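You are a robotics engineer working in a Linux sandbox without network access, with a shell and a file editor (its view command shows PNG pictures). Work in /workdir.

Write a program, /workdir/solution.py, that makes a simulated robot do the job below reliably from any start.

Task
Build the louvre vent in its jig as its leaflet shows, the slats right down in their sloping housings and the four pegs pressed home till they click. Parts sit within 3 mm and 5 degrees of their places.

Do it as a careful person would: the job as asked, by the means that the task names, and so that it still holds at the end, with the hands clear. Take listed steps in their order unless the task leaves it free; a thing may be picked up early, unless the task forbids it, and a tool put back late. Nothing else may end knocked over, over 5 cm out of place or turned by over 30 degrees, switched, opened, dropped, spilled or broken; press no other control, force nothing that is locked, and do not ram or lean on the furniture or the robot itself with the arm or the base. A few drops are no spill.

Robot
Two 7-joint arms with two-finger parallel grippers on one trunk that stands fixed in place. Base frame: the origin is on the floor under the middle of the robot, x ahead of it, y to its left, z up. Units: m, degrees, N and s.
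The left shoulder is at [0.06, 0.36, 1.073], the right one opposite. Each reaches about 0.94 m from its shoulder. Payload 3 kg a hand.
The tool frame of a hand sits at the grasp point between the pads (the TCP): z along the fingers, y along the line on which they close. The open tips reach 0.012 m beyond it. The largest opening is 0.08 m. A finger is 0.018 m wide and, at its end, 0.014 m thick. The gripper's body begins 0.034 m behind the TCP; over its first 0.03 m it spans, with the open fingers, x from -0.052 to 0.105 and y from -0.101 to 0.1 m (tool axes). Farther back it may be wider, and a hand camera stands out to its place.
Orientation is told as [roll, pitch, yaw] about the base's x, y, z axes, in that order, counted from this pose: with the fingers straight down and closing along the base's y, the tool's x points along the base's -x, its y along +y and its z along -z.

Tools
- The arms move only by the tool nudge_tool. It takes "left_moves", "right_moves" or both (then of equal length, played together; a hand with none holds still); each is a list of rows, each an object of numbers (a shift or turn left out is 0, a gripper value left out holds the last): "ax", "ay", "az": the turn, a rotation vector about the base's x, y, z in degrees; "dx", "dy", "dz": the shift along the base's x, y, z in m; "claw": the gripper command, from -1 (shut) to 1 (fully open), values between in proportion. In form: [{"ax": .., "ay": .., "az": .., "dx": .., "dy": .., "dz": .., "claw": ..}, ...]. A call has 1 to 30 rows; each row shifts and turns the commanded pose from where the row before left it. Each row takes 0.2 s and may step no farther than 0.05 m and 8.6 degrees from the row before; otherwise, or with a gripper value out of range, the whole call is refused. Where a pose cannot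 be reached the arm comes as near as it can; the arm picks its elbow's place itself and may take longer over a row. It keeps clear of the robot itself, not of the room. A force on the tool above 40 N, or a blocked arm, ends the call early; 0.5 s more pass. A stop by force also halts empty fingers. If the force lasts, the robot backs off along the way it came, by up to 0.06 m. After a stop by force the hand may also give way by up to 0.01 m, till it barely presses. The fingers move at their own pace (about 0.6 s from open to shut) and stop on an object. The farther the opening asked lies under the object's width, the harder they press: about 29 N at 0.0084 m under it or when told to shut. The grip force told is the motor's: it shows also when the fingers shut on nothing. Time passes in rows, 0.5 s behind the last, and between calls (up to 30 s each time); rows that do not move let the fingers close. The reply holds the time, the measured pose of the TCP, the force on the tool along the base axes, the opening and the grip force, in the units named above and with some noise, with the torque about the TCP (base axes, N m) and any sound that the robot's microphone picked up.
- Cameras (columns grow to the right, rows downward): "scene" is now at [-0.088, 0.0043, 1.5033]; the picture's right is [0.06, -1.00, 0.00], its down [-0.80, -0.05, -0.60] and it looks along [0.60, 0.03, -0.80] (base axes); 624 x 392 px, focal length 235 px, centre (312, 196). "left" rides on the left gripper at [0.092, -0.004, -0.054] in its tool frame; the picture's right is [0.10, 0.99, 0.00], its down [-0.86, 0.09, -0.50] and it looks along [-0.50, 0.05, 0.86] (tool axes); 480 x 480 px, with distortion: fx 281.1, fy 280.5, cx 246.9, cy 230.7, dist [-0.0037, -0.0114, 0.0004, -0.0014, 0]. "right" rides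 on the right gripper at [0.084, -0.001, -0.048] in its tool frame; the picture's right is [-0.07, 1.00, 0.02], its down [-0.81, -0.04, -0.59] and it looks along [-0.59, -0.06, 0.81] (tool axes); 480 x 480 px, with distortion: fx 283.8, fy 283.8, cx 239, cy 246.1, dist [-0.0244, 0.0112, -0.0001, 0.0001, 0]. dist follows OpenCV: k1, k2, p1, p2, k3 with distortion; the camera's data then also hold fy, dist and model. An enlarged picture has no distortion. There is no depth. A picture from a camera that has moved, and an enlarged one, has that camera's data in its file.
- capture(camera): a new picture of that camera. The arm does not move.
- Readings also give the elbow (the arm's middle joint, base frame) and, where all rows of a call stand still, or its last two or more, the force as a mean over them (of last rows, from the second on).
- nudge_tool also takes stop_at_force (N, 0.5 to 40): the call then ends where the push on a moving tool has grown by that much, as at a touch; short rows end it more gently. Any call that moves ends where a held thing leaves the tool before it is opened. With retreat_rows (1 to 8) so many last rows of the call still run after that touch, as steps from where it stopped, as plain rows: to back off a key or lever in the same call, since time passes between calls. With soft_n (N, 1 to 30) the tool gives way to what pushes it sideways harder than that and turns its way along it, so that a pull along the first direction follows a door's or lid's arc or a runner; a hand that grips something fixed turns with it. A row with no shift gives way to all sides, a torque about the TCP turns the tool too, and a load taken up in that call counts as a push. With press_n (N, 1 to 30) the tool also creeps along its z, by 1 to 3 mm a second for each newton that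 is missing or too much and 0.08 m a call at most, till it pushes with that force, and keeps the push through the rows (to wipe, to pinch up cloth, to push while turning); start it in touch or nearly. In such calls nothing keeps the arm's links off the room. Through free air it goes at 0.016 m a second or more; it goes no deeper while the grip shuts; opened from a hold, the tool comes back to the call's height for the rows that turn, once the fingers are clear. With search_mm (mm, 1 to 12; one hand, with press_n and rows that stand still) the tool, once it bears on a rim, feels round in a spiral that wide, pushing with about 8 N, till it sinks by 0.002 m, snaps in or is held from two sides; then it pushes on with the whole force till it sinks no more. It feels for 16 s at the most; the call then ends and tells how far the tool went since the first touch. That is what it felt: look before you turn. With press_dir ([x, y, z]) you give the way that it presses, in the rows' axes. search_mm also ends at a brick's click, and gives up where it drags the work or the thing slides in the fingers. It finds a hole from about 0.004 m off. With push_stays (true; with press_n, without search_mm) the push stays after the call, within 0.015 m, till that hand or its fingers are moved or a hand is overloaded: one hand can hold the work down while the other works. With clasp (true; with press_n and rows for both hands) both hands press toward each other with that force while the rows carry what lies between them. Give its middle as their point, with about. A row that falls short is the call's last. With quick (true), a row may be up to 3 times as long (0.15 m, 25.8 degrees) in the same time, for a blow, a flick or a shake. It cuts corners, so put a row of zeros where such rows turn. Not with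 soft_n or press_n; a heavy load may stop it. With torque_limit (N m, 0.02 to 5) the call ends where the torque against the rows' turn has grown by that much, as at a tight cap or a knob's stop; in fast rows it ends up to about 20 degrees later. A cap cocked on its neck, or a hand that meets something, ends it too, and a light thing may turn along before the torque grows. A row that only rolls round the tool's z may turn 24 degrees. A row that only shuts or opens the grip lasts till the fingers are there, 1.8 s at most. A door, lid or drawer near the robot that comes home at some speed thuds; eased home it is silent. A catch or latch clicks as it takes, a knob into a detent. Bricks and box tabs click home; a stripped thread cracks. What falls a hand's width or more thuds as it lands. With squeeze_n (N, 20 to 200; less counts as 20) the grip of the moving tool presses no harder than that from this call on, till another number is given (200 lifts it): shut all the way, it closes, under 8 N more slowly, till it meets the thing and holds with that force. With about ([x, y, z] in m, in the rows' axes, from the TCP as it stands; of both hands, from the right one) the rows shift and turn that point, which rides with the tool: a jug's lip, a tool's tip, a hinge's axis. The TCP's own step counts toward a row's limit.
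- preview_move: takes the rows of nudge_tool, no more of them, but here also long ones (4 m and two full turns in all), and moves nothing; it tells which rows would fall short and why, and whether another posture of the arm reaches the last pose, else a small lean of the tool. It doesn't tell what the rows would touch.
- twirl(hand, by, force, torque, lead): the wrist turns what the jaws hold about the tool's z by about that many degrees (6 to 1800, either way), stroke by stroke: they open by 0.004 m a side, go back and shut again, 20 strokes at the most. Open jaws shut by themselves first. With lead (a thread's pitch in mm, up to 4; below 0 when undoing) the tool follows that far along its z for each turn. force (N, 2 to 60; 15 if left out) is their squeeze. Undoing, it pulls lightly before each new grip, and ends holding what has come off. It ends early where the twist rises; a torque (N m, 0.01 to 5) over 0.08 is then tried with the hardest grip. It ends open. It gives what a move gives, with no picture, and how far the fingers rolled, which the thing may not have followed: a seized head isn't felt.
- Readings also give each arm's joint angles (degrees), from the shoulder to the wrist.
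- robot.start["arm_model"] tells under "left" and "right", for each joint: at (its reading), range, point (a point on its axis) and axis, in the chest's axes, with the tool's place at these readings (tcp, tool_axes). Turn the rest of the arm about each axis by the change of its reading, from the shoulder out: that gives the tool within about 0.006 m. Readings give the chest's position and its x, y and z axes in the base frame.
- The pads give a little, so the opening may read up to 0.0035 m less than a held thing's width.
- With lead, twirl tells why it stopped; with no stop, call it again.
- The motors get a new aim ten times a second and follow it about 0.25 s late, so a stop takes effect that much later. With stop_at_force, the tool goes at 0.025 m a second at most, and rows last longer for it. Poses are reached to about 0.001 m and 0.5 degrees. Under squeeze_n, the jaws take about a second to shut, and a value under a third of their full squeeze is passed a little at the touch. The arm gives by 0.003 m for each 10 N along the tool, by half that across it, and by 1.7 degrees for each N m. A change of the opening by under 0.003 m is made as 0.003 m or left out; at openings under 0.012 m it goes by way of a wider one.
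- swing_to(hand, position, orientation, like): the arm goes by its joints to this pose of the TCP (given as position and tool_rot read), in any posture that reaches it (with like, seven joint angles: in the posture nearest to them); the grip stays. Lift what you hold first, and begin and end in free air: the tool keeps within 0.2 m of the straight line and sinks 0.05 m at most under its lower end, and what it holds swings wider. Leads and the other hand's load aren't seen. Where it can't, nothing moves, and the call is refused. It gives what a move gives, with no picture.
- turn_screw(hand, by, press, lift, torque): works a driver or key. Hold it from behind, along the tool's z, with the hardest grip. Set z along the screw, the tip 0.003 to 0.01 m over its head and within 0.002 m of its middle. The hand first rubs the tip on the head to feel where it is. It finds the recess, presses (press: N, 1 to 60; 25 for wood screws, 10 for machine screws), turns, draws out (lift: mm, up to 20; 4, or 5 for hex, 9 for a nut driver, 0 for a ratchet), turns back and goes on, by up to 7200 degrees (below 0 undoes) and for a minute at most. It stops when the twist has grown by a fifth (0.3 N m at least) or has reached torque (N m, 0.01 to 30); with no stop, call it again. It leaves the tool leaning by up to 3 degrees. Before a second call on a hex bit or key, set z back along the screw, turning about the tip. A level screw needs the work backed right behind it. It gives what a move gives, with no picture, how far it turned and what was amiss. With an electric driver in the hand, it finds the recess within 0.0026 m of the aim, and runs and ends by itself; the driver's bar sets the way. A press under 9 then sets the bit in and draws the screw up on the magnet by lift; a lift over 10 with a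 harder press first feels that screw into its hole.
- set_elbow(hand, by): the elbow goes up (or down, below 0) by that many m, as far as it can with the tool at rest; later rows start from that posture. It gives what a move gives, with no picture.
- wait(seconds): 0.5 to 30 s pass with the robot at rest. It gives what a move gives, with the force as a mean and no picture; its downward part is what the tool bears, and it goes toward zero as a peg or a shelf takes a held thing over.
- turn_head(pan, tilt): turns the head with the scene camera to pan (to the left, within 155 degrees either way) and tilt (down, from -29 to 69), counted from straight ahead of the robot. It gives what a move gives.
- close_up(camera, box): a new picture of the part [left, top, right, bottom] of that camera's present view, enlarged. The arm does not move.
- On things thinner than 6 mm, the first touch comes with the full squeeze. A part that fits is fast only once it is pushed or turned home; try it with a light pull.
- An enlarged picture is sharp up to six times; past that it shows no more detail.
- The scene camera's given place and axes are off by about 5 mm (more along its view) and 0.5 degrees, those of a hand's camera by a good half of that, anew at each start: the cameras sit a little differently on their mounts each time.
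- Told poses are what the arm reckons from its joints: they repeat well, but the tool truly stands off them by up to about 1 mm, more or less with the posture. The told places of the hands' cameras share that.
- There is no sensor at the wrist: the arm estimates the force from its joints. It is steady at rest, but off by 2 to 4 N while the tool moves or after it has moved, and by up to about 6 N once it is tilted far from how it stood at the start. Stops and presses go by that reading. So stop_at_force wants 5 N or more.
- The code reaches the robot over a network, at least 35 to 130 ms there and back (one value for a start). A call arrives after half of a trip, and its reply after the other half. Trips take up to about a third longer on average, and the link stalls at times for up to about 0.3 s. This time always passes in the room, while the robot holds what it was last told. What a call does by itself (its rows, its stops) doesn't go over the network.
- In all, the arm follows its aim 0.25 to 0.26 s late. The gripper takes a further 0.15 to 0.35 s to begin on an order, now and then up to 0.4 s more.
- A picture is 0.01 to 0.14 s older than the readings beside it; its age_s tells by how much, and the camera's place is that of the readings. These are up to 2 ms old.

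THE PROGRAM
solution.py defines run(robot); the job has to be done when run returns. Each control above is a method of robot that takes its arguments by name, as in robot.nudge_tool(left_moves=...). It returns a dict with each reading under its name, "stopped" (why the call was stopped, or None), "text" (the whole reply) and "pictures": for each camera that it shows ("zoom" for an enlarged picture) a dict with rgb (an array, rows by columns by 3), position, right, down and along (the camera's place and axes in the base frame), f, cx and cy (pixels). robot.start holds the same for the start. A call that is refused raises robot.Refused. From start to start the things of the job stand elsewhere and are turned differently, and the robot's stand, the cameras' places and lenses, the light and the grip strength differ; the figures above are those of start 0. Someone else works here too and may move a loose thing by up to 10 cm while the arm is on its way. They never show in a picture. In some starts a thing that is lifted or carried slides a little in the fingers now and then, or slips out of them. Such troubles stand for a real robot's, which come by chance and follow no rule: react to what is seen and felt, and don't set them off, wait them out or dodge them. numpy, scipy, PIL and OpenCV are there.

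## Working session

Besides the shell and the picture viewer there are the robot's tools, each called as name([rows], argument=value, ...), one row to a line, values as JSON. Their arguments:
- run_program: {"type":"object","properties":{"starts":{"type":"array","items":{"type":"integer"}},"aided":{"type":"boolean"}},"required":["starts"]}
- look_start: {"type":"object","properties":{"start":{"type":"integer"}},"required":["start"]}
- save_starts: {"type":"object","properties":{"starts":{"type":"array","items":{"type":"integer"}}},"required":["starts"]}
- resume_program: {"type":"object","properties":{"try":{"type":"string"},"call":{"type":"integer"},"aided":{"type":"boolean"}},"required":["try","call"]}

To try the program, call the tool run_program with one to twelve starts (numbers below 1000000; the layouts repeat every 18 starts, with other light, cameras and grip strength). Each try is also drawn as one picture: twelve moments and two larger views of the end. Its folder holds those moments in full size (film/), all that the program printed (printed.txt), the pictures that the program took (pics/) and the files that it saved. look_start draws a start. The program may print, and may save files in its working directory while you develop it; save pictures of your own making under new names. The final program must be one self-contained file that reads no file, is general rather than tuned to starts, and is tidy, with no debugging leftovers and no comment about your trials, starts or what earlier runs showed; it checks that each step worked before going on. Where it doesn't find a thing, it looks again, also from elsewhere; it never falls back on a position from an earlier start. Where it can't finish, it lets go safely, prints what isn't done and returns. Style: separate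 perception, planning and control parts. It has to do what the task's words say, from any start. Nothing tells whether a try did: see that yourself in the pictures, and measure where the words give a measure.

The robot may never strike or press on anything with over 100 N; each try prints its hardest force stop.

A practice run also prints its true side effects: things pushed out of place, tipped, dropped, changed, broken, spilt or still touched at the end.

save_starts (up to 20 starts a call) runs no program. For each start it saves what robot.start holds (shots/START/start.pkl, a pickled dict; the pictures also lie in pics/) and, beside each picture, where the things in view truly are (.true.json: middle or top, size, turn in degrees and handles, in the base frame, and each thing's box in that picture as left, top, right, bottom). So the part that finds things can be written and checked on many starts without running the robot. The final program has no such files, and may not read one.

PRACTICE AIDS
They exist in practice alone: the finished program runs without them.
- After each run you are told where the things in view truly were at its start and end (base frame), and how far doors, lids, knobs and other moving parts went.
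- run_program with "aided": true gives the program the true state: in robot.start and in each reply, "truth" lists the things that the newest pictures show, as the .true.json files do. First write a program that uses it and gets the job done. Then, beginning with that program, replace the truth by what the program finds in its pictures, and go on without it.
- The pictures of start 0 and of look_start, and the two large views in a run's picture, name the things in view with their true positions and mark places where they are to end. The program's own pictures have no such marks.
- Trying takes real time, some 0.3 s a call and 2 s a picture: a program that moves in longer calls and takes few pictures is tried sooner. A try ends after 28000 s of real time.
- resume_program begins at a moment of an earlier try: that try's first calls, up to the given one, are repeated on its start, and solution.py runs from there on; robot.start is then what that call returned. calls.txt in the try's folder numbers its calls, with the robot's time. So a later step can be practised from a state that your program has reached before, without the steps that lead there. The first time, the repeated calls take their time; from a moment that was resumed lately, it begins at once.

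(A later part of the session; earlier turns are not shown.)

run_program(starts=[9,10,11,12,13,14,15,16,17], aided=true)

```text
start 9: the program crashed; ended at 3 s after 2 calls; force stops 0; side effects: none; picture: runs/011_start9/film.png
truly, at the start (base frame, m): left stile middle [0.427, 0.223, 0.74], turned 11.0 degrees; lapped rail middle [0.389, 0.083, 0.74], turned -17.0 degrees; right stile middle [0.272, 0.269, 0.74], turned -161.0 degrees; lapped rail middle [0.584, 0.073, 0.74], turned -18.0 degrees; cedar slat middle [0.773, 0.228, 0.744], turned 2.0 degrees; cedar slat middle [0.772, 0.274, 0.744], turned 2.0 degrees; cedar slat middle [0.77, 0.32, 0.744], turned 2.0 degrees; cedar slat middle [0.769, 0.366, 0.744], turned 2.0 degrees; oak peg middle [0.687, 0.118, 0.725], turned -143.0 degrees; oak peg middle [0.733, 0.063, 0.725], turned -84.0 degrees; oak peg middle [0.835, 0.094, 0.725], turned -73.0 degrees; oak peg middle [0.808, 0.192, 0.725], turned -70.0 degrees; louvre vent leaflet middle [0.55, 0.479, 0.851], turned 2.0 degrees; manifold leaflet middle [0.552, 0.706, 0.851], turned 179.0 degrees; brass bathroom bolt middle [0.911, 0.142, 0.741], turned 2.0 degrees
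truly, at the end (base frame, m): left stile middle [0.427, 0.223, 0.74], turned 11.0 degrees; lapped rail middle [0.389, 0.083, 0.74], turned -17.0 degrees; right stile middle [0.272, 0.269, 0.74], turned -161.0 degrees; lapped rail middle [0.584, 0.073, 0.74], turned -18.0 degrees; cedar slat middle [0.773, 0.228, 0.744], turned 2.0 degrees; cedar slat middle [0.772, 0.274, 0.744], turned 2.0 degrees; cedar slat middle [0.77, 0.32, 0.744], turned 2.0 degrees; cedar slat middle [0.769, 0.366, 0.744], turned 2.0 degrees; oak peg middle [0.687, 0.118, 0.725], turned -143.0 degrees; oak peg middle [0.733, 0.063, 0.725], turned -84.0 degrees; oak peg middle [0.835, 0.094, 0.725], turned -73.0 degrees; oak peg middle [0.808, 0.192, 0.725], turned -70.0 degrees
Traceback (most recent call last):
  File "solution.py", line 10, in run
    t=[t for t in r['truth'] if t['name']=='louvre vent leaflet'][0];a=np.radians(t['yaw']);c,s_=np.cos(a),np.sin(a)
      ~~~~~~~~~~~~~~~~~~~~~~~~~~~~~~~~~~~~~~~~~~~~~~~~~~~~~~~~~~~^^^
IndexError: list index out of range

start 10: the program crashed; ended at 3 s after 2 calls; force stops 0; side effects: none; picture: runs/011_start10/film.png
truly, at the start (base frame, m): left stile middle [0.461, 0.021, 0.746], turned -44.0 degrees; lapped rail middle [0.42, -0.187, 0.746], turned 176.0 degrees; right stile middle [0.367, 0.013, 0.746], turned 146.0 degrees; lapped rail middle [0.688, -0.153, 0.746], turned -128.0 degrees; cedar slat middle [0.749, -0.25, 0.75], turned -37.0 degrees; cedar slat middle [0.772, -0.215, 0.75], turned -36.0 degrees; cedar slat middle [0.8, -0.182, 0.75], turned -37.0 degrees; cedar slat middle [0.825, -0.148, 0.75], turned -37.0 degrees; oak peg middle [0.55, -0.272, 0.732], turned 97.0 degrees; oak peg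 middle [0.6, -0.334, 0.732], turned -142.0 degrees; oak peg middle [0.693, -0.405, 0.732], turned -167.0 degrees; oak peg middle [0.766, -0.302, 0.732], turned -150.0 degrees; louvre vent leaflet middle [0.727, 0.081, 0.85], turned -37.0 degrees; brass bathroom bolt middle [0.801, -0.407, 0.749], turned -37.0 degrees; brass thumbturn middle [0.871, -0.302, 0.747], turned 18.0 degrees; silver tubular latch middle [0.871, -0.464, 0.749], turned -37.0 degrees
truly, at the end (base frame, m): left stile middle [0.461, 0.021, 0.746], turned -44.0 degrees; lapped rail middle [0.42, -0.187, 0.746], turned 176.0 degrees; right stile middle [0.367, 0.013, 0.746], turned 146.0 degrees; lapped rail middle [0.688, -0.153, 0.746], turned -128.0 degrees; cedar slat middle [0.749, -0.25, 0.75], turned -37.0 degrees; cedar slat middle [0.772, -0.215, 0.75], turned -36.0 degrees; cedar slat middle [0.8, -0.182, 0.75], turned -37.0 degrees; cedar slat middle [0.825, -0.148, 0.75], turned -37.0 degrees; oak peg middle [0.55, -0.272, 0.732], turned 97.0 degrees; oak peg middle [0.6, -0.334, 0.732], turned -142.0 degrees; oak peg middle [0.693, -0.405, 0.732], turned -167.0 degrees; oak peg middle [0.766, -0.302, 0.732], turned -150.0 degrees
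Traceback (most recent call last):
  File "solution.py", line 10, in run
    t=[t for t in r['truth'] if t['name']=='louvre vent leaflet'][0];a=np.radians(t['yaw']);c,s_=np.cos(a),np.sin(a)
      ~~~~~~~~~~~~~~~~~~~~~~~~~~~~~~~~~~~~~~~~~~~~~~~~~~~~~~~~~~~^^^
IndexError: list index out of range

start 11: the program crashed; ended at 3 s after 2 calls; force stops 0; side effects: none; picture: runs/011_start11/film.png
truly, at the start (base frame, m): left stile middle [0.426, 0.06, 0.73], turned 37.0 degrees; lapped rail middle [0.431, -0.082, 0.73], turned -6.0 degrees; right stile middle [0.324, 0.007, 0.73], turned 2.0 degrees; lapped rail middle [0.61, -0.052, 0.73], turned 16.0 degrees; cedar slat middle [0.808, 0.06, 0.733], turned -2.0 degrees; cedar slat middle [0.81, 0.101, 0.733], turned -2.0 degrees; cedar slat middle [0.811, 0.141, 0.733], turned -2.0 degrees; cedar slat middle [0.813, 0.182, 0.733], turned -2.0 degrees; oak peg middle [0.733, -0.07, 0.717], turned -162.0 degrees; oak peg middle [0.788, -0.081, 0.717], turned -178.0 degrees; oak peg middle [0.862, -0.107, 0.717], turned -102.0 degrees; oak peg middle [0.86, 0.031, 0.717], turned 89.0 degrees; louvre vent leaflet middle [0.565, 0.324, 0.838], turned -3.0 degrees; manifold leaflet middle [0.608, 0.542, 0.838], turned 175.0 degrees; brass bathroom bolt middle [0.94, -0.043, 0.734], turned -2.0 degrees
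truly, at the end (base frame, m): left stile middle [0.426, 0.06, 0.73], turned 37.0 degrees; lapped rail middle [0.431, -0.082, 0.73], turned -6.0 degrees; right stile middle [0.324, 0.007, 0.73], turned 2.0 degrees; lapped rail middle [0.61, -0.052, 0.73], turned 16.0 degrees; cedar slat middle [0.808, 0.06, 0.733], turned -2.0 degrees; cedar slat middle [0.81, 0.101, 0.733], turned -2.0 degrees; cedar slat middle [0.811, 0.141, 0.733], turned -2.0 degrees; cedar slat middle [0.813, 0.182, 0.733], turned -2.0 degrees; oak peg middle [0.733, -0.07, 0.717], turned -162.0 degrees; oak peg middle [0.788, -0.081, 0.717], turned -178.0 degrees; oak peg middle [0.862, -0.107, 0.717], turned -102.0 degrees; oak peg middle [0.86, 0.031, 0.717], turned 89.0 degrees
Traceback (most recent call last):
  File "solution.py", line 10, in run
    t=[t for t in r['truth'] if t['name']=='louvre vent leaflet'][0];a=np.radians(t['yaw']);c,s_=np.cos(a),np.sin(a)
      ~~~~~~~~~~~~~~~~~~~~~~~~~~~~~~~~~~~~~~~~~~~~~~~~~~~~~~~~~~~^^^
IndexError: list index out of range

start 12: the program crashed; ended at 3 s after 2 calls; force stops 0; side effects: none; picture: runs/011_start12/film.png
truly, at the start (base frame, m): left stile middle [0.494, 0.265, 0.739], turned -176.0 degrees; lapped rail middle [0.363, 0.169, 0.739], turned -79.0 degrees; right stile middle [0.417, 0.238, 0.739], turned 16.0 degrees; lapped rail middle [0.599, 0.1, 0.739], turned 22.0 degrees; cedar slat middle [0.825, 0.226, 0.738], turned 0.0 degrees; cedar slat middle [0.821, 0.291, 0.743], turned 4.0 degrees; cedar slat middle [0.825, 0.336, 0.743], turned 3.0 degrees; cedar slat middle [0.823, 0.381, 0.743], turned 3.0 degrees; oak peg middle [0.882, 0.087, 0.724], turned -34.0 degrees; oak peg middle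 [0.736, 0.098, 0.724], turned 150.0 degrees; oak peg middle [0.862, 0.151, 0.724], turned -81.0 degrees; oak peg middle [0.896, 0.183, 0.746], turned 3.0 degrees; louvre vent leaflet middle [0.613, 0.494, 0.854], turned 4.0 degrees; manifold leaflet middle [0.588, 0.713, 0.854], turned -177.0 degrees
truly, at the end (base frame, m): left stile middle [0.494, 0.265, 0.739], turned -176.0 degrees; lapped rail middle [0.363, 0.169, 0.739], turned -79.0 degrees; right stile middle [0.417, 0.238, 0.739], turned 16.0 degrees; lapped rail middle [0.599, 0.1, 0.739], turned 22.0 degrees; cedar slat middle [0.825, 0.226, 0.738], turned 0.0 degrees; cedar slat middle [0.821, 0.291, 0.743], turned 4.0 degrees; cedar slat middle [0.825, 0.336, 0.743], turned 3.0 degrees; cedar slat middle [0.823, 0.381, 0.743], turned 3.0 degrees; oak peg middle [0.882, 0.087, 0.724], turned -34.0 degrees; oak peg middle [0.736, 0.098, 0.724], turned 150.0 degrees; oak peg middle [0.862, 0.151, 0.724], turned -81.0 degrees; oak peg middle [0.896, 0.183, 0.746], turned 3.0 degrees
Traceback (most recent call last):
  File "solution.py", line 10, in run
    t=[t for t in r['truth'] if t['name']=='louvre vent leaflet'][0];a=np.radians(t['yaw']);c,s_=np.cos(a),np.sin(a)
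      ~~~~~~~~~~~~~~~~~~~~~~~~~~~~~~~~~~~~~~~~~~~~~~~~~~~~~~~~~~~^^^
IndexError: list index out of range

start 13: the program crashed; ended at 3 s after 2 calls; force stops 0; side effects: none; picture: runs/011_start13/film.png
truly, at the start (base frame, m): left stile middle [0.394, 0.278, 0.736], turned -11.0 degrees; lapped rail middle [0.462, 0.01, 0.736], turned -29.0 degrees; right stile middle [0.46, 0.165, 0.736], turned -32.0 degrees; lapped rail middle [0.644, -0.031, 0.736], turned -9.0 degrees; cedar slat middle [0.827, 0.1, 0.74], turned -7.0 degrees; cedar slat middle [0.827, 0.131, 0.74], turned -7.0 degrees; cedar slat middle [0.837, 0.19, 0.74], turned -7.0 degrees; cedar slat middle [0.846, 0.218, 0.74], turned -6.0 degrees; oak peg middle [0.645, 0.006, 0.721], turned -11.0 degrees; oak peg middle [0.703, 0.01, 0.721], turned -96.0 degrees; oak peg middle [0.847, -0.033, 0.721], turned 14.0 degrees; oak peg middle [0.8, -0.001, 0.721], turned 14.0 degrees; louvre vent leaflet middle [0.643, 0.381, 0.841], turned -7.0 degrees; manifold leaflet middle [0.669, 0.602, 0.841], turned 173.0 degrees
truly, at the end (base frame, m): left stile middle [0.394, 0.278, 0.736], turned -11.0 degrees; lapped rail middle [0.462, 0.01, 0.736], turned -29.0 degrees; right stile middle [0.46, 0.165, 0.736], turned -32.0 degrees; lapped rail middle [0.644, -0.031, 0.736], turned -9.0 degrees; cedar slat middle [0.827, 0.1, 0.74], turned -7.0 degrees; cedar slat middle [0.827, 0.131, 0.74], turned -7.0 degrees; cedar slat middle [0.837, 0.19, 0.74], turned -7.0 degrees; cedar slat middle [0.846, 0.218, 0.74], turned -6.0 degrees; oak peg middle [0.645, 0.006, 0.721], turned -11.0 degrees; oak peg middle [0.703, 0.01, 0.721], turned -96.0 degrees; oak peg middle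 [0.847, -0.033, 0.721], turned 14.0 degrees; oak peg middle [0.8, -0.001, 0.721], turned 14.0 degrees
Traceback (most recent call last):
  File "solution.py", line 10, in run
    t=[t for t in r['truth'] if t['name']=='louvre vent leaflet'][0];a=np.radians(t['yaw']);c,s_=np.cos(a),np.sin(a)
      ~~~~~~~~~~~~~~~~~~~~~~~~~~~~~~~~~~~~~~~~~~~~~~~~~~~~~~~~~~~^^^
IndexError: list index out of range

start 14: the program crashed; ended at 3 s after 2 calls; force stops 0; side effects: none; picture: runs/011_start14/film.png
truly, at the start (base frame, m): left stile middle [0.318, 0.177, 0.731], turned 12.0 degrees; lapped rail middle [0.476, -0.06, 0.731], turned -23.0 degrees; right stile middle [0.467, 0.102, 0.731], turned 172.0 degrees; lapped rail middle [0.702, -0.007, 0.731], turned -95.0 degrees; cedar slat middle [0.801, 0.084, 0.734], turned -6.0 degrees; cedar slat middle [0.803, 0.127, 0.734], turned -4.0 degrees; cedar slat middle [0.81, 0.152, 0.734], turned -3.0 degrees; cedar slat middle [0.807, 0.196, 0.734], turned -3.0 degrees; oak peg middle [0.622, -0.044, 0.716], turned -11.0 degrees; oak peg middle [0.792, -0.043, 0.716], turned 167.0 degrees; oak peg middle [0.747, -0.064, 0.716], turned 167.0 degrees; oak peg middle [0.855, -0.038, 0.716], turned -161.0 degrees; louvre vent leaflet middle [0.623, 0.327, 0.838], turned -4.0 degrees; brass bathroom bolt middle [0.935, -0.035, 0.732], turned -3.0 degrees; manifold leaflet middle [0.617, 0.554, 0.838], turned 177.0 degrees; silver tubular latch middle [1.025, -0.044, 0.733], turned -3.0 degrees
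truly, at the end (base frame, m): left stile middle [0.318, 0.177, 0.731], turned 12.0 degrees; lapped rail middle [0.476, -0.06, 0.731], turned -23.0 degrees; right stile middle [0.467, 0.102, 0.731], turned 172.0 degrees; lapped rail middle [0.702, -0.007, 0.731], turned -95.0 degrees; cedar slat middle [0.801, 0.084, 0.734], turned -6.0 degrees; cedar slat middle [0.803, 0.127, 0.734], turned -4.0 degrees; cedar slat middle [0.81, 0.152, 0.734], turned -3.0 degrees; cedar slat middle [0.807, 0.196, 0.734], turned -3.0 degrees; oak peg middle [0.622, -0.044, 0.716], turned -11.0 degrees; oak peg middle [0.792, -0.043, 0.716], turned 167.0 degrees; oak peg middle [0.747, -0.064, 0.716], turned 167.0 degrees; oak peg middle [0.855, -0.038, 0.716], turned -161.0 degrees
Traceback (most recent call last):
  File "solution.py", line 10, in run
    t=[t for t in r['truth'] if t['name']=='louvre vent leaflet'][0];a=np.radians(t['yaw']);c,s_=np.cos(a),np.sin(a)
      ~~~~~~~~~~~~~~~~~~~~~~~~~~~~~~~~~~~~~~~~~~~~~~~~~~~~~~~~~~~^^^
IndexError: list index out of range

start 15: the program crashed; ended at 4 s after 2 calls; force stops 0; side effects: none; picture: runs/011_start15/film.png
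truly, at the start (base frame, m): left stile middle [0.388, -0.006, 0.738], turned -178.0 degrees; lapped rail middle [0.434, -0.057, 0.738], turned 87.0 degrees; right stile middle [0.275, 0.057, 0.738], turned 8.0 degrees; lapped rail middle [0.56, -0.088, 0.738], turned 21.0 degrees; cedar slat middle [0.772, 0.086, 0.741], turned 6.0 degrees; cedar slat middle [0.767, 0.131, 0.741], turned 6.0 degrees; cedar slat middle [0.763, 0.175, 0.741], turned 6.0 degrees; cedar slat middle [0.759, 0.22, 0.741], turned 6.0 degrees; oak peg middle [0.594, -0.026, 0.723], turned 175.0 degrees; oak peg middle [0.676, -0.021, 0.723], turned -97.0 degrees; oak peg middle [0.763, -0.051, 0.723], turned -149.0 degrees; oak peg middle [0.849, -0.059, 0.723], turned 28.0 degrees; louvre vent leaflet middle [0.537, 0.319, 0.852], turned 6.0 degrees; manifold leaflet middle [0.523, 0.549, 0.852], turned -176.0 degrees; brass bathroom bolt middle [0.915, 0.008, 0.739], turned 6.0 degrees
truly, at the end (base frame, m): left stile middle [0.388, -0.006, 0.738], turned -178.0 degrees; lapped rail middle [0.434, -0.057, 0.738], turned 87.0 degrees; right stile middle [0.275, 0.057, 0.738], turned 8.0 degrees; lapped rail middle [0.56, -0.088, 0.738], turned 21.0 degrees; cedar slat middle [0.772, 0.086, 0.741], turned 6.0 degrees; cedar slat middle [0.767, 0.131, 0.741], turned 6.0 degrees; cedar slat middle [0.763, 0.175, 0.741], turned 6.0 degrees; cedar slat middle [0.759, 0.22, 0.741], turned 6.0 degrees; oak peg middle [0.594, -0.026, 0.723], turned 175.0 degrees; oak peg middle [0.676, -0.021, 0.723], turned -97.0 degrees; oak peg middle [0.763, -0.051, 0.723], turned -149.0 degrees; oak peg middle [0.849, -0.059, 0.723], turned 28.0 degrees
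Traceback (most recent call last):
  File "solution.py", line 10, in run
    t=[t for t in r['truth'] if t['name']=='louvre vent leaflet'][0];a=np.radians(t['yaw']);c,s_=np.cos(a),np.sin(a)
      ~~~~~~~~~~~~~~~~~~~~~~~~~~~~~~~~~~~~~~~~~~~~~~~~~~~~~~~~~~~^^^
IndexError: list index out of range

start 16: the program crashed; ended at 3 s after 2 calls; force stops 0; side effects: none; picture: runs/011_start16/film.png
truly, at the start (base frame, m): left stile middle [0.445, 0.162, 0.748], turned -170.0 degrees; lapped rail middle [0.37, -0.001, 0.748], turned 19.0 degrees; right stile middle [0.336, 0.152, 0.748], turned 171.0 degrees; lapped rail middle [0.617, 0.036, 0.748], turned 3.0 degrees; cedar slat middle [0.78, 0.216, 0.751], turned 9.0 degrees; cedar slat middle [0.773, 0.261, 0.751], turned 9.0 degrees; cedar slat middle [0.766, 0.306, 0.751], turned 9.0 degrees; cedar slat middle [0.759, 0.35, 0.751], turned 9.0 degrees; oak peg middle [0.78, 0.118, 0.733], turned 92.0 degrees; oak peg middle [0.701, 0.182, 0.733], turned -17.0 degrees; oak peg middle [0.811, 0.153, 0.755], turned 9.0 degrees; oak peg middle [0.763, 0.049, 0.733], turned -96.0 degrees; louvre vent leaflet middle [0.528, 0.437, 0.859], turned 9.0 degrees; manifold leaflet middle [0.491, 0.658, 0.859], turned -172.0 degrees; brass thumbturn middle [0.896, 0.34, 0.747], turned -42.0 degrees
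truly, at the end (base frame, m): left stile middle [0.445, 0.162, 0.748], turned -170.0 degrees; lapped rail middle [0.37, -0.001, 0.748], turned 19.0 degrees; right stile middle [0.336, 0.152, 0.748], turned 171.0 degrees; lapped rail middle [0.617, 0.036, 0.748], turned 3.0 degrees; cedar slat middle [0.78, 0.216, 0.751], turned 9.0 degrees; cedar slat middle [0.773, 0.261, 0.751], turned 9.0 degrees; cedar slat middle [0.766, 0.306, 0.751], turned 9.0 degrees; cedar slat middle [0.759, 0.35, 0.751], turned 9.0 degrees; oak peg middle [0.78, 0.118, 0.733], turned 92.0 degrees; oak peg middle [0.701, 0.182, 0.733], turned -17.0 degrees; oak peg middle [0.811, 0.153, 0.755], turned 9.0 degrees; oak peg middle [0.763, 0.049, 0.733], turned -96.0 degrees
Traceback (most recent call last):
  File "solution.py", line 10, in run
    t=[t for t in r['truth'] if t['name']=='louvre vent leaflet'][0];a=np.radians(t['yaw']);c,s_=np.cos(a),np.sin(a)
      ~~~~~~~~~~~~~~~~~~~~~~~~~~~~~~~~~~~~~~~~~~~~~~~~~~~~~~~~~~~^^^
IndexError: list index out of range

start 17: the program crashed; ended at 3 s after 2 calls; force stops 0; side effects: none; picture: runs/011_start17/film.png
truly, at the start (base frame, m): left stile middle [0.434, 0.165, 0.75], turned -26.0 degrees; lapped rail middle [0.493, -0.004, 0.75], turned 180.0 degrees; right stile middle [0.331, 0.156, 0.75], turned -7.0 degrees; lapped rail middle [0.472, 0.123, 0.75], turned 65.0 degrees; cedar slat middle [0.802, 0.066, 0.753], turned -10.0 degrees; cedar slat middle [0.811, 0.124, 0.753], turned -9.0 degrees; cedar slat middle [0.816, 0.15, 0.753], turned -10.0 degrees; cedar slat middle [0.824, 0.191, 0.753], turned -10.0 degrees; oak peg middle [0.713, -0.055, 0.736], turned -66.0 degrees; oak peg middle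 [0.796, 0.039, 0.736], turned -102.0 degrees; oak peg middle [0.74, -0.02, 0.736], turned -69.0 degrees; oak peg middle [0.823, -0.102, 0.736], turned -128.0 degrees; louvre vent leaflet middle [0.634, 0.352, 0.865], turned -10.0 degrees; brass bathroom bolt middle [0.899, -0.057, 0.753], turned -24.0 degrees; manifold leaflet middle [0.669, 0.573, 0.865], turned 170.0 degrees
truly, at the end (base frame, m): left stile middle [0.434, 0.165, 0.75], turned -26.0 degrees; lapped rail middle [0.493, -0.004, 0.75], turned 180.0 degrees; right stile middle [0.331, 0.156, 0.75], turned -7.0 degrees; lapped rail middle [0.472, 0.123, 0.75], turned 65.0 degrees; cedar slat middle [0.802, 0.066, 0.753], turned -10.0 degrees; cedar slat middle [0.811, 0.124, 0.753], turned -9.0 degrees; cedar slat middle [0.816, 0.15, 0.753], turned -10.0 degrees; cedar slat middle [0.824, 0.191, 0.753], turned -10.0 degrees; oak peg middle [0.713, -0.055, 0.736], turned -66.0 degrees; oak peg middle [0.796, 0.039, 0.736], turned -102.0 degrees; oak peg middle [0.74, -0.02, 0.736], turned -69.0 degrees; oak peg middle [0.823, -0.102, 0.736], turned -128.0 degrees
Traceback (most recent call last):
  File "solution.py", line 10, in run
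    t=[t for t in r['truth'] if t['name']=='louvre vent leaflet'][0];a=np.radians(t['yaw']);c,s_=np.cos(a),np.sin(a)
      ~~~~~~~~~~~~~~~~~~~~~~~~~~~~~~~~~~~~~~~~~~~~~~~~~~~~~~~~~~~^^^
IndexError: list index out of range
```

```bash
cd /workdir; ls; cat solution.py; ls dev dev/src; ls runs | head -40
```

```text
dev
mont.py
pics
runs
shots
solution.py
start0
import numpy as np, json
def run(robot):
    s=robot.start
    L=np.array(s['left_position']);R=np.array(s['right_position'])
    dl=np.array([(L[0]-.06)*-.2,(L[1]-.36)*-.2,1.24-L[2]])/12; dr=(np.array([.38,-.33,1.22])-R)/12
    row=lambda d:dict(dx=float(d[0]),dy=float(d[1]),dz=float(d[2]))
    r=robot.nudge_tool(left_moves=[row(dl)]*12,right_moves=[row(dr)]*12)
    print([l for l in r['text'].split('\n') if ':' not in l] or '',end='')
    r=robot.capture(camera='scene');p=r['pictures']['scene'];json.dump(r['truth'],open('truth.json','w'))
    t=[t for t in r['truth'] if t['name']=='louvre vent leaflet'][0];a=np.radians(t['yaw']);c,s_=np.cos(a),np.sin(a)
    def uv(P):
        d=np.array(P)-p['position'];return np.stack([p['cx']+p['f']*(d@p['right'])/(d@p['along']),p['cy']+p['f']*(d@p['down'])/(d@p['along'])],1)
    q=uv([[t['centre'][0]+c*x-s_*(y-.22),t['centre'][1]+s_*x+c*(y-.22),.73] for x in(-.38,.42) for y in(-.28,.2)])
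    lo,hi=q.min(0),q.max(0);m=(lo+hi)/2
    robot.close_up(camera='scene',box=[int(m[0]-170),int(m[1]-110),int(m[0]+170),int(m[1]+104)])
    w=int(p['f']*.5);h=int(w*392/624);n=np.ceil((hi-lo)/[w-2,h-2]).astype(int)
    for i in range(n[0]):
        for j in range(n[1]):
            x=int(m[0]+(i-n[0]/2)*(w-2));y=int(m[1]+(j-n[1]/2)*(h-2))
            robot.close_up(camera='scene',box=[x,y,x+w,y+h])
dev:
m1.py
m2.py
m3.py
meas.py
src
t_kin.py

dev/src:
a_geometry.py
d_kinematics.py
002_start1
003_start0
004_start0
006_start0
007_start0
008_start0
009_start0
010_start0
010_start1
010_start2
010_start3
010_start4
010_start5
010_start6
010_start7
010_start8
011_start10
011_start11
011_start12
011_start13
011_start14
011_start15
011_start16
011_start17
011_start9
```

```bash
cd /workdir; cat dev/src/a_geometry.py dev/src/d_kinematics.py
```

```text
"""Builds the louvre vent in its jig: two stiles, four slats, two rails, four pegs.

The file has five parts: geometry (shapes of the things), perception (finding them in pictures),
planning (grips, postures and free paths), control (moving the arms) and the job itself.
Poses are 4 x 4 matrices in the base frame, in m; shapes are drawn in mm and scaled to the kit at hand.
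"""
import itertools
from dataclasses import dataclass

import cv2
import numpy as np
from scipy.spatial.transform import Rotation

# ======================================================================================================
# Geometry
# ======================================================================================================

MM = 0.001
X, Y, Z = np.eye(3)


def frame(rotation=None, origin=(0, 0, 0)):
    pose = np.eye(4)
    if rotation is not None:
        pose[:3, :3] = rotation
    pose[:3, 3] = origin
    return pose


def shift(vector):
    return frame(None, vector)


def turn(axis, degrees):
    return frame(cv2.Rodrigues(np.asarray(axis, float) * np.radians(degrees))[0])


def twist(values):
    """The pose for three shifts and a rotation vector."""
    return frame(cv2.Rodrigues(np.array(values[3:6], float))[0], values[:3])


def inverse(pose):
    return np.linalg.inv(pose)


def apply(pose, points):
    return np.asarray(points) @ pose[:3, :3].T + pose[:3, 3]


def unit(vectors):
    return vectors / (np.linalg.norm(vectors, axis=-1, keepdims=True) + 1e-12)


def dot(a, b):
    return (a * b).sum(-1)


def rotation_between(a, b):
    """The rotation vector, in base axes, that turns pose a like pose b."""
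    return Rotation.from_matrix(b[:3, :3] @ a[:3, :3].T).as_rotvec()


def distance(a, b):
    return float(np.linalg.norm(a[:3, 3] - b[:3, 3]))


def angle(a, b):
    return float(np.degrees(np.linalg.norm(rotation_between(a, b))))


def heading(vector):
    return float(np.degrees(np.arctan2(vector[1], vector[0])))


class Boxes:
    """A set of oriented boxes."""

    def __init__(self, poses=(), halves=()):
        self.poses = np.reshape(poses, (-1, 4, 4))
        self.halves = np.reshape(halves, (-1, 3))

    @classmethod
    def spanning(cls, *corner_pairs, scale=1.0):
        pairs = np.array(corner_pairs, float) * scale
        return cls([shift(middle) for middle in pairs.mean(1)], np.abs(pairs[:, 1] - pairs[:, 0]) / 2)

    def __add__(self, other):
        return Boxes(np.concatenate([self.poses, other.poses]), np.concatenate([self.halves, other.halves]))

    def moved(self, pose):
        return Boxes(pose @ self.poses, self.halves)

    def grown(self, margin):
        return Boxes(self.poses, self.halves + margin)

    def corners(self):
        local = self.halves[:, None] * np.array(list(itertools.product((-1, 1), repeat=3)))
        return local @ self.poses[:, :3, :3].transpose(0, 2, 1) + self.poses[:, None, :3, 3]

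    def distance_to(self, points):
        """Signed distance from each point to the nearest box."""
        flat = np.reshape(points, (-1, 3))
        over = np.abs((flat[None] - self.poses[:, None, :3, 3]) @ self.poses[:, :3, :3]) - self.halves[:, None]
        signed = np.linalg.norm(np.maximum(over, 0), axis=2) + np.minimum(over.max(2), 0)
        return signed.min(0, initial=1.0).reshape(np.shape(points)[:-1])

    def hide(self, points, eye):
        """Which of the points lie behind a box, seen from the eye."""
        start = (points[None] - self.poses[:, None, :3, 3]) @ self.poses[:, :3, :3]
        ray = (eye - points)[None] @ self.poses[:, :3, :3] + 1e-12
        low, high = (-self.halves[:, None] - start) / ray, (self.halves[:, None] - start) / ray
        enter, leave = np.minimum(low, high).max(2), np.maximum(low, high).min(2)
        return ((enter < leave) & (leave > 0) & (enter < 1)).any(0)

    def gaps(self, poses, others, far=0.03):
        """For each pose of these boxes, the gap to the nearest of the others (by separating axes)."""
        placed = np.reshape(poses, (-1, 1, 4, 4)) @ self.poses
        result = np.full(len(placed), far)
        centres = placed[..., :3, 3].reshape(-1, 3)
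        radii = np.tile(np.linalg.norm(self.halves, axis=1), len(placed))
        for other, half in zip(others.poses, others.halves):
            local = (centres - other[:3, 3]) @ other[:3, :3]
            near = np.flatnonzero(np.linalg.norm(np.maximum(np.abs(local) - half, 0), axis=1) < radii + far)
            if not len(near):
                continue
            which, box = np.divmod(near, len(self.poses))
            own = placed[which, box, :3, :3].transpose(0, 2, 1) @ other[:3, :3]
            offset, size = local[near], self.halves[box]
            gap = np.maximum((np.abs(offset) - half - (np.abs(own) * size[..., None]).sum(1)).max(1),
                             (np.abs(dot(own, offset[:, None])) - size - np.abs(own) @ half).max(1))
            close = gap < far
            axes = np.cross(own[close][:, :, None], np.eye(3)).reshape(-1, 9, 3)
            axes = unit(axes + 1e-9)
            reach = dot(np.abs(axes @ own[close].transpose(0, 2, 1)), size[close][:, None]) + np.abs(axes) @ half
            across = (np.abs(dot(axes, offset[close][:, None])) - reach).max(1)
            np.minimum.at(result, which[close], np.maximum(gap[close], across))
        return result


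# ======================================================================================================
# Planning
# ======================================================================================================

def _spin(angles, first, second):
    """Rotation matrices that turn axis `first` toward axis `second`."""
    matrices = np.zeros(np.shape(angles) + (3, 3))
    matrices[..., 3 - first - second, 3 - first - second] = 1
    matrices[..., first, first] = matrices[..., second, second] = np.cos(angles)
    matrices[..., second, first] = np.sin(angles)
    matrices[..., first, second] = -np.sin(angles)
    return matrices


def _about_z(angles):
    return _spin(angles, 0, 1)


def _about_y(angles):
    return _spin(angles, 2, 0)


class Kinematics:
    """One arm, whose joints turn about z, y, z, y, z, y, z when it is stretched upward."""

    def __init__(self, model, chest):
        carried, points, axes = chest, [], []
        for point, axis, reading in zip(np.array(model['point']), model['axis'], model['at']):
            points.append(apply(carried, point))
            axes.append(carried[:3, :3] @ axis)
            carried = carried @ shift(point) @ turn(unit(np.array(axis)), -reading) @ shift(-point)
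        tool = carried @ frame(np.transpose(model['tool_axes']), model['tcp'])
        self.signs = np.sign(np.sum(axes, axis=1))
        self.limits = np.array(model['range'])
        self.shoulder = points[1]
        self.upper, self.fore, self.hand = points[3] - points[1], points[5] - points[3], tool[:3, 3] - points[5]
        self.tool_axes = Rotation.from_matrix(tool[:3, :3]).as_matrix()

    def forward(self, joints):
        """Tool poses, and spheres (centres, radii) that cover the links, for rows of joint angles."""
        a = np.radians(np.reshape(joints, (-1, 7)) * self.signs).T
        upper = _about_z(a[0]) @ _about_y(a[1]) @ _about_z(a[2])
        bent = upper @ _about_y(a[3])
        fore = bent @ _about_z(a[4])
        head = fore @ _about_y(a[5])
        elbow = self.shoulder + upper @ self.upper
        wrist = elbow + bent @ self.fore
        poses = np.tile(np.eye(4), (len(elbow), 1, 1))
        poses[:, :3, :3] = head @ _about_z(a[6]) @ self.tool_axes
        poses[:, :3, 3] = wrist + head @ self.hand
        spheres = [(self.shoulder + upper @ (0, 0, 0.22), 0.065), (wrist + fore @ (0, 0, -0.30), 0.065),
                   (wrist + fore @ (0, 0, -0.22), 0.065), (wrist, 0.06),
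                   (wrist + head @ (self.hand[0], 0, -0.03), 0.055), (wrist + head @ (self.hand[0], 0, 0.05), 0.055)]
        for side in (-1, 1):
            spheres += [(elbow + upper @ (0, side * 0.055, 0), 0.06), (wrist + fore @ (0, side * 0.075, 0), 0.055),
                        (wrist + fore @ (0, side * 0.05, -0.16), 0.05), (wrist + fore @ (0, side * 0.07, -0.08), 0.05)]
        return poses, np.stack([s[0] for s in spheres], 1), np.array([s[1] for s in spheres])

    def solutions(self, poses, step):
        """All postures for the poses, with the last joint tried every `step` degrees: (pose index, joints)."""
        last = np.radians(np.arange(self.limits[6, 0] + 8, self.limits[6, 1] - 8, step) * self.signs[6])
        head = (poses[:, :3, :3] @ self.tool_axes.T)[:, None] @ _about_z(-last)
        span = poses[:, None, :3, 3] - head @ self.hand - self.shoulder
        lengths = np.linalg.norm([self.upper, self.fore], axis=1)
        cosine = (dot(span, span) - lengths @ lengths) / (2 * lengths.prod())
        bend = (np.arctan2(self.upper[0], self.upper[2]) - np.arctan2(self.fore[0], self.fore[2])
                + np.arccos(np.clip(cosine, -1, 1)))
        in_fore = _about_y(-bend) @ self.upper + self.fore
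        in_head = (head * span[..., None]).sum(-2)
        square = in_fore[..., 0] ** 2 - in_head[..., 1] ** 2
        index, tried = np.nonzero((np.abs(cosine) < 1) & (square > 0))
        head, bend, in_fore, in_head, square = (v[index, tried] for v in (head, bend, in_fore, in_head, square))
        found = []
        for across in (np.sqrt(square), -np.sqrt(square)):
            pitch = np.arctan2(across, in_fore[:, 2]) - np.arctan2(in_head[:, 0], in_head[:, 2])
            roll = np.arctan2(0, in_fore[:, 0]) - np.arctan2(in_head[:, 1], across)
            m = head @ _about_y(-pitch) @ _about_z(-roll) @ _about_y(-bend)
            for s in (1, -1):
                found.append(np.stack([np.arctan2(s * m[:, 1, 2], s * m[:, 0, 2]),
                                       s * np.arccos(np.clip(m[:, 2, 2], -1, 1)),
                                       np.arctan2(s * m[:, 2, 1], -s * m[:, 2, 0]), bend, roll, pitch, last[tried]], 1))
        middle = self.limits.mean(1)
        joints = (np.degrees(np.concatenate(found)) * self.signs - middle + 180) % 360 - 180 + middle
        inside = self.slack(joints).min(1) > 6
        return np.tile(index, 4)[inside], joints[inside]

    def slack(self, joints):
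        return np.minimum(joints - self.limits[:, 0], self.limits[:, 1] - joints)

    def strain(self, joints):
        """How awkward postures are: near a joint's limit, twisted, stretched, or with the wrist folded."""
        return ((np.maximum(0, 1 - self.slack(joints) / 25) ** 2).sum(1) * 3
                + (joints[:, 2] / 70) ** 2 + (joints[:, 4] / 110) ** 2 + (joints[:, 0] / 150) ** 2
                + (np.maximum(0, 62 - joints[:, 3]) / 15) ** 2 + (np.maximum(0, joints[:, 5] - 100) / 20) ** 2)
```

```bash
cd /workdir; cat dev/meas.py; cat mont.py
```

```text
import json,cv2,numpy as np
from scipy.spatial.transform import Rotation as Rot
from scipy.optimize import least_squares
np.set_printoptions(precision=4,suppress=True,linewidth=160)
class V:
    def __init__(s,f):
        j=json.load(open(f+'.json')); s.name=f
        s.rgb=cv2.imread(f+'.png')[...,::-1].copy()
        s.p=np.array(j['position']); s.R=np.array([j['right'],j['down'],j['along']]).T
        s.f=j['f']; s.c=np.array([j['cx'],j['cy']])-0.5
        s.img=cv2.GaussianBlur(s.rgb.astype(np.float32),(0,0),0.6)
    def proj(s,P,e=np.zeros(6)):
        q=((P-s.p)@s.R-e[:3])@Rot.from_rotvec(e[3:]).as_matrix()
        return s.c+s.f*q[...,:2]/q[...,2:]
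    def ray(s,u,v,flip=True):
        if flip: u,v=479-u,479-v
        d=s.R@np.r_[(np.array([u,v])-s.c)/s.f,1]; return d/np.linalg.norm(d)
    def at(s,u,v,z,flip=True):
        d=s.ray(u,v,flip); return s.p+d*(z-s.p[2])/d[2]
def tri(*obs):
    A=np.zeros((3,3));b=np.zeros(3)
    for v,x,y in obs:
        d=v.ray(x,y);M=np.eye(3)-np.outer(d,d);A+=M;b+=M@v.p
    return np.linalg.solve(A,b)
X,Y,Z=np.eye(3)
class M:
    def __init__(s): s.P=[];s.T=[];s.N1=[];s.N2=[];s.B=[]
    def seg(s,a,b,n1,n2=None,n=8):
        a=np.array(a,float);b=np.array(b,float);n2=n1 if n2 is None else n2
        for t in np.linspace(.12,.88,n): s.P.append(a+(b-a)*t);s.T.append((b-a)/np.linalg.norm(b-a));s.N1.append(n1);s.N2.append(n2)
    def circ(s,c,r,nz=Z,n=12):
        for a in np.arange(n)*2*np.pi/n:
            s.P.append(np.array(c)+r*np.array([np.cos(a),np.sin(a),0]));s.T.append([-np.sin(a),np.cos(a),0]);s.N1.append(nz);s.N2.append(nz)
    def box(s,lo,hi): s.B.append((np.minimum(lo,hi),np.maximum(lo,hi)))
    def done(s):
        for k in ['P','T','N1','N2']: setattr(s,k,np.array(getattr(s,k),float))
        return s
    def vis(s,eye):
        d=eye-s.P;d/=np.linalg.norm(d,axis=1)[:,None]
        ok=np.maximum((d*s.N1).sum(1),(d*s.N2).sum(1))>0.15
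        for lo,hi in s.B:
            t0=(lo+.4-s.P)/d;t1=(hi-.4-s.P)/d
            a=np.minimum(t0,t1).max(1);b=np.maximum(t0,t1).min(1)
            ok&=~((a<b)&(b>0))
        return ok
def measure(v,uv,nrm,rng):
    k=np.arange(-rng-1,rng+1.01,0.5);tn=nrm[:,::-1]*[1,-1]
    prof=0
    for o in (-3,-2,-1,0,1,2,3):
        g=(uv[:,None]+nrm[:,None]*k[None,:,None]+tn[:,None]*o*0.7).astype(np.float32)
        prof=prof+cv2.remap(v.img,g[...,0],g[...,1],cv2.INTER_LINEAR)/7
    g=np.linalg.norm(prof[:,2:]-prof[:,:-2],axis=2);k=k[1:-1]
    pk=(g[:,1:-1]>=g[:,:-2])&(g[:,1:-1]>=g[:,2:])
    i=np.argmax(pk*g[:,1:-1]*np.exp(-.5*(k[1:-1]/rng*1.6)**2),1)+1;r=np.arange(len(i))
    a,b,c=g[r,i-1],g[r,i],g[r,i+1]
    return k[i]+.25*np.clip((a-c)/(a-2*b+c-1e-6),-1,1),b*pk[r,i-1]
def bundle(par,objs,sig={},ranges=(12,8,5,3,2,2),viewsig=(.0003,.0008),thr=3,out='/workdir/pics/a.png'):
    # objs: list of (modelfun, posefun, views)
    views=list({id(v):v for o in objs for v in o[2]}.values())
    keys=list(par);x0=np.r_[[par[k] for k in keys],np.zeros(6+6*len(views))];x=x0.copy();n=len(keys)
    S=np.r_[[sig.get(k,10) for k in keys],[3]*3,[6]*3,np.tile([viewsig[0]*1e3]*3+[viewsig[1]*1e3]*3,len(views))]
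    E=lambda x,v:(x[n:n+6]+x[n+6+6*views.index(v):][:6])/1000
    for rng in ranges:
        p=dict(zip(keys,x));obs=[]
        for mf,pf,vs in objs:
            m=mf(p);R,t=pf(p);o=[]
            for v in vs:
                W=m.P@R.T/1000+t;uv=v.proj(W,E(x,v));d=v.proj(W+m.T@R.T*1e-4,E(x,v))-uv
                d/=np.linalg.norm(d,axis=1)[:,None];nr=d[:,::-1]*[1,-1]
                ok=m.vis((v.p-t)@R*1000)&(uv>6).all(1)&(uv<np.array(v.rgb.shape[1::-1])-6).all(1)
                i=np.flatnonzero(ok)
                if len(i)==0: continue
                off,st=measure(v,uv[i],nr[i],rng);g=st>thr;i=i[g]
                o.append((v,i,uv[i]+nr[i]*off[g,None],nr[i]))
            obs.append(o)
        def res(x):
            p=dict(zip(keys,x));r=[]
            for (mf,pf,vs),o in zip(objs,obs):
                m=mf(p);R,t=pf(p);W=m.P@R.T/1000+t
                for v,i,q,nr in o: r.append(((v.proj(W[i],E(x,v))-q)*nr).sum(1))
            r=np.concatenate(r);c=rng/4
            return np.r_[np.sign(r)*c*np.sqrt(np.log1p((r/c)**2)),(x-x0)/S]
        x=least_squares(res,x,max_nfev=6).x;r=res(x);print(rng,len(r),np.median(abs(r)).round(3))
    p=dict(zip(keys,x));print({k:round(float(a),2) for k,a in p.items()});print('cam',x[n:n+6]);print(x[n+6:].reshape(-1,6).round(2))
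    ims={id(v):v.rgb.copy() for v in views}
    for mf,pf,vs in objs:
        m=mf(p);R,t=pf(p)
        for v in vs:
            for q in v.proj(m.P[m.vis((v.p-t)@R*1000)]@R.T/1000+t,E(x,v)): cv2.circle(ims[id(v)],tuple((q*16).astype(int)),12,(255,0,255),-1,cv2.LINE_AA,4)
    L=[i[::-1,::-1,::-1] for i in ims.values()];L+=[L[0]*0]*(-len(L)%4)
    cv2.imwrite(out,np.vstack([np.hstack(L[i:i+4]) for i in range(0,len(L),4)]))
    return p
def pose(n): return lambda p:(Rot.from_rotvec([0,0,np.radians(p[n+'a'])]).as_matrix(),np.array([p[n+'x'],p[n+'y'],p['z']])/1000)
import sys,cv2,numpy as np
# usage: mont.py out cols scale rot files...
out,cols,sc,rot=sys.argv[1],int(sys.argv[2]),float(sys.argv[3]),int(sys.argv[4])
ims=[]
for f in sys.argv[5:]:
    im=cv2.imread(f)
    if rot: im=im[::-1,::-1].copy()
    im=cv2.resize(im,None,fx=sc,fy=sc,interpolation=cv2.INTER_CUBIC if sc>1 else cv2.INTER_AREA)
    p=f.split('/'); lab=p[-1][:-4]
    if len(p)>2: lab=[x for x in p if 'start' in x][0]+' '+lab if any('start' in x for x in p) else lab
    cv2.putText(im,lab,(3,14),0,0.45,(0,255,255),1)
    ims.append(im)
H=max(i.shape[0] for i in ims);W=max(i.shape[1] for i in ims)
rows=(len(ims)+cols-1)//cols
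M=np.zeros((rows*H,cols*W,3),np.uint8)
for k,im in enumerate(ims):
    M[k//cols*H:k//cols*H+im.shape[0],k%cols*W:k%cols*W+im.shape[1]]=im
cv2.imwrite(out,M)
```

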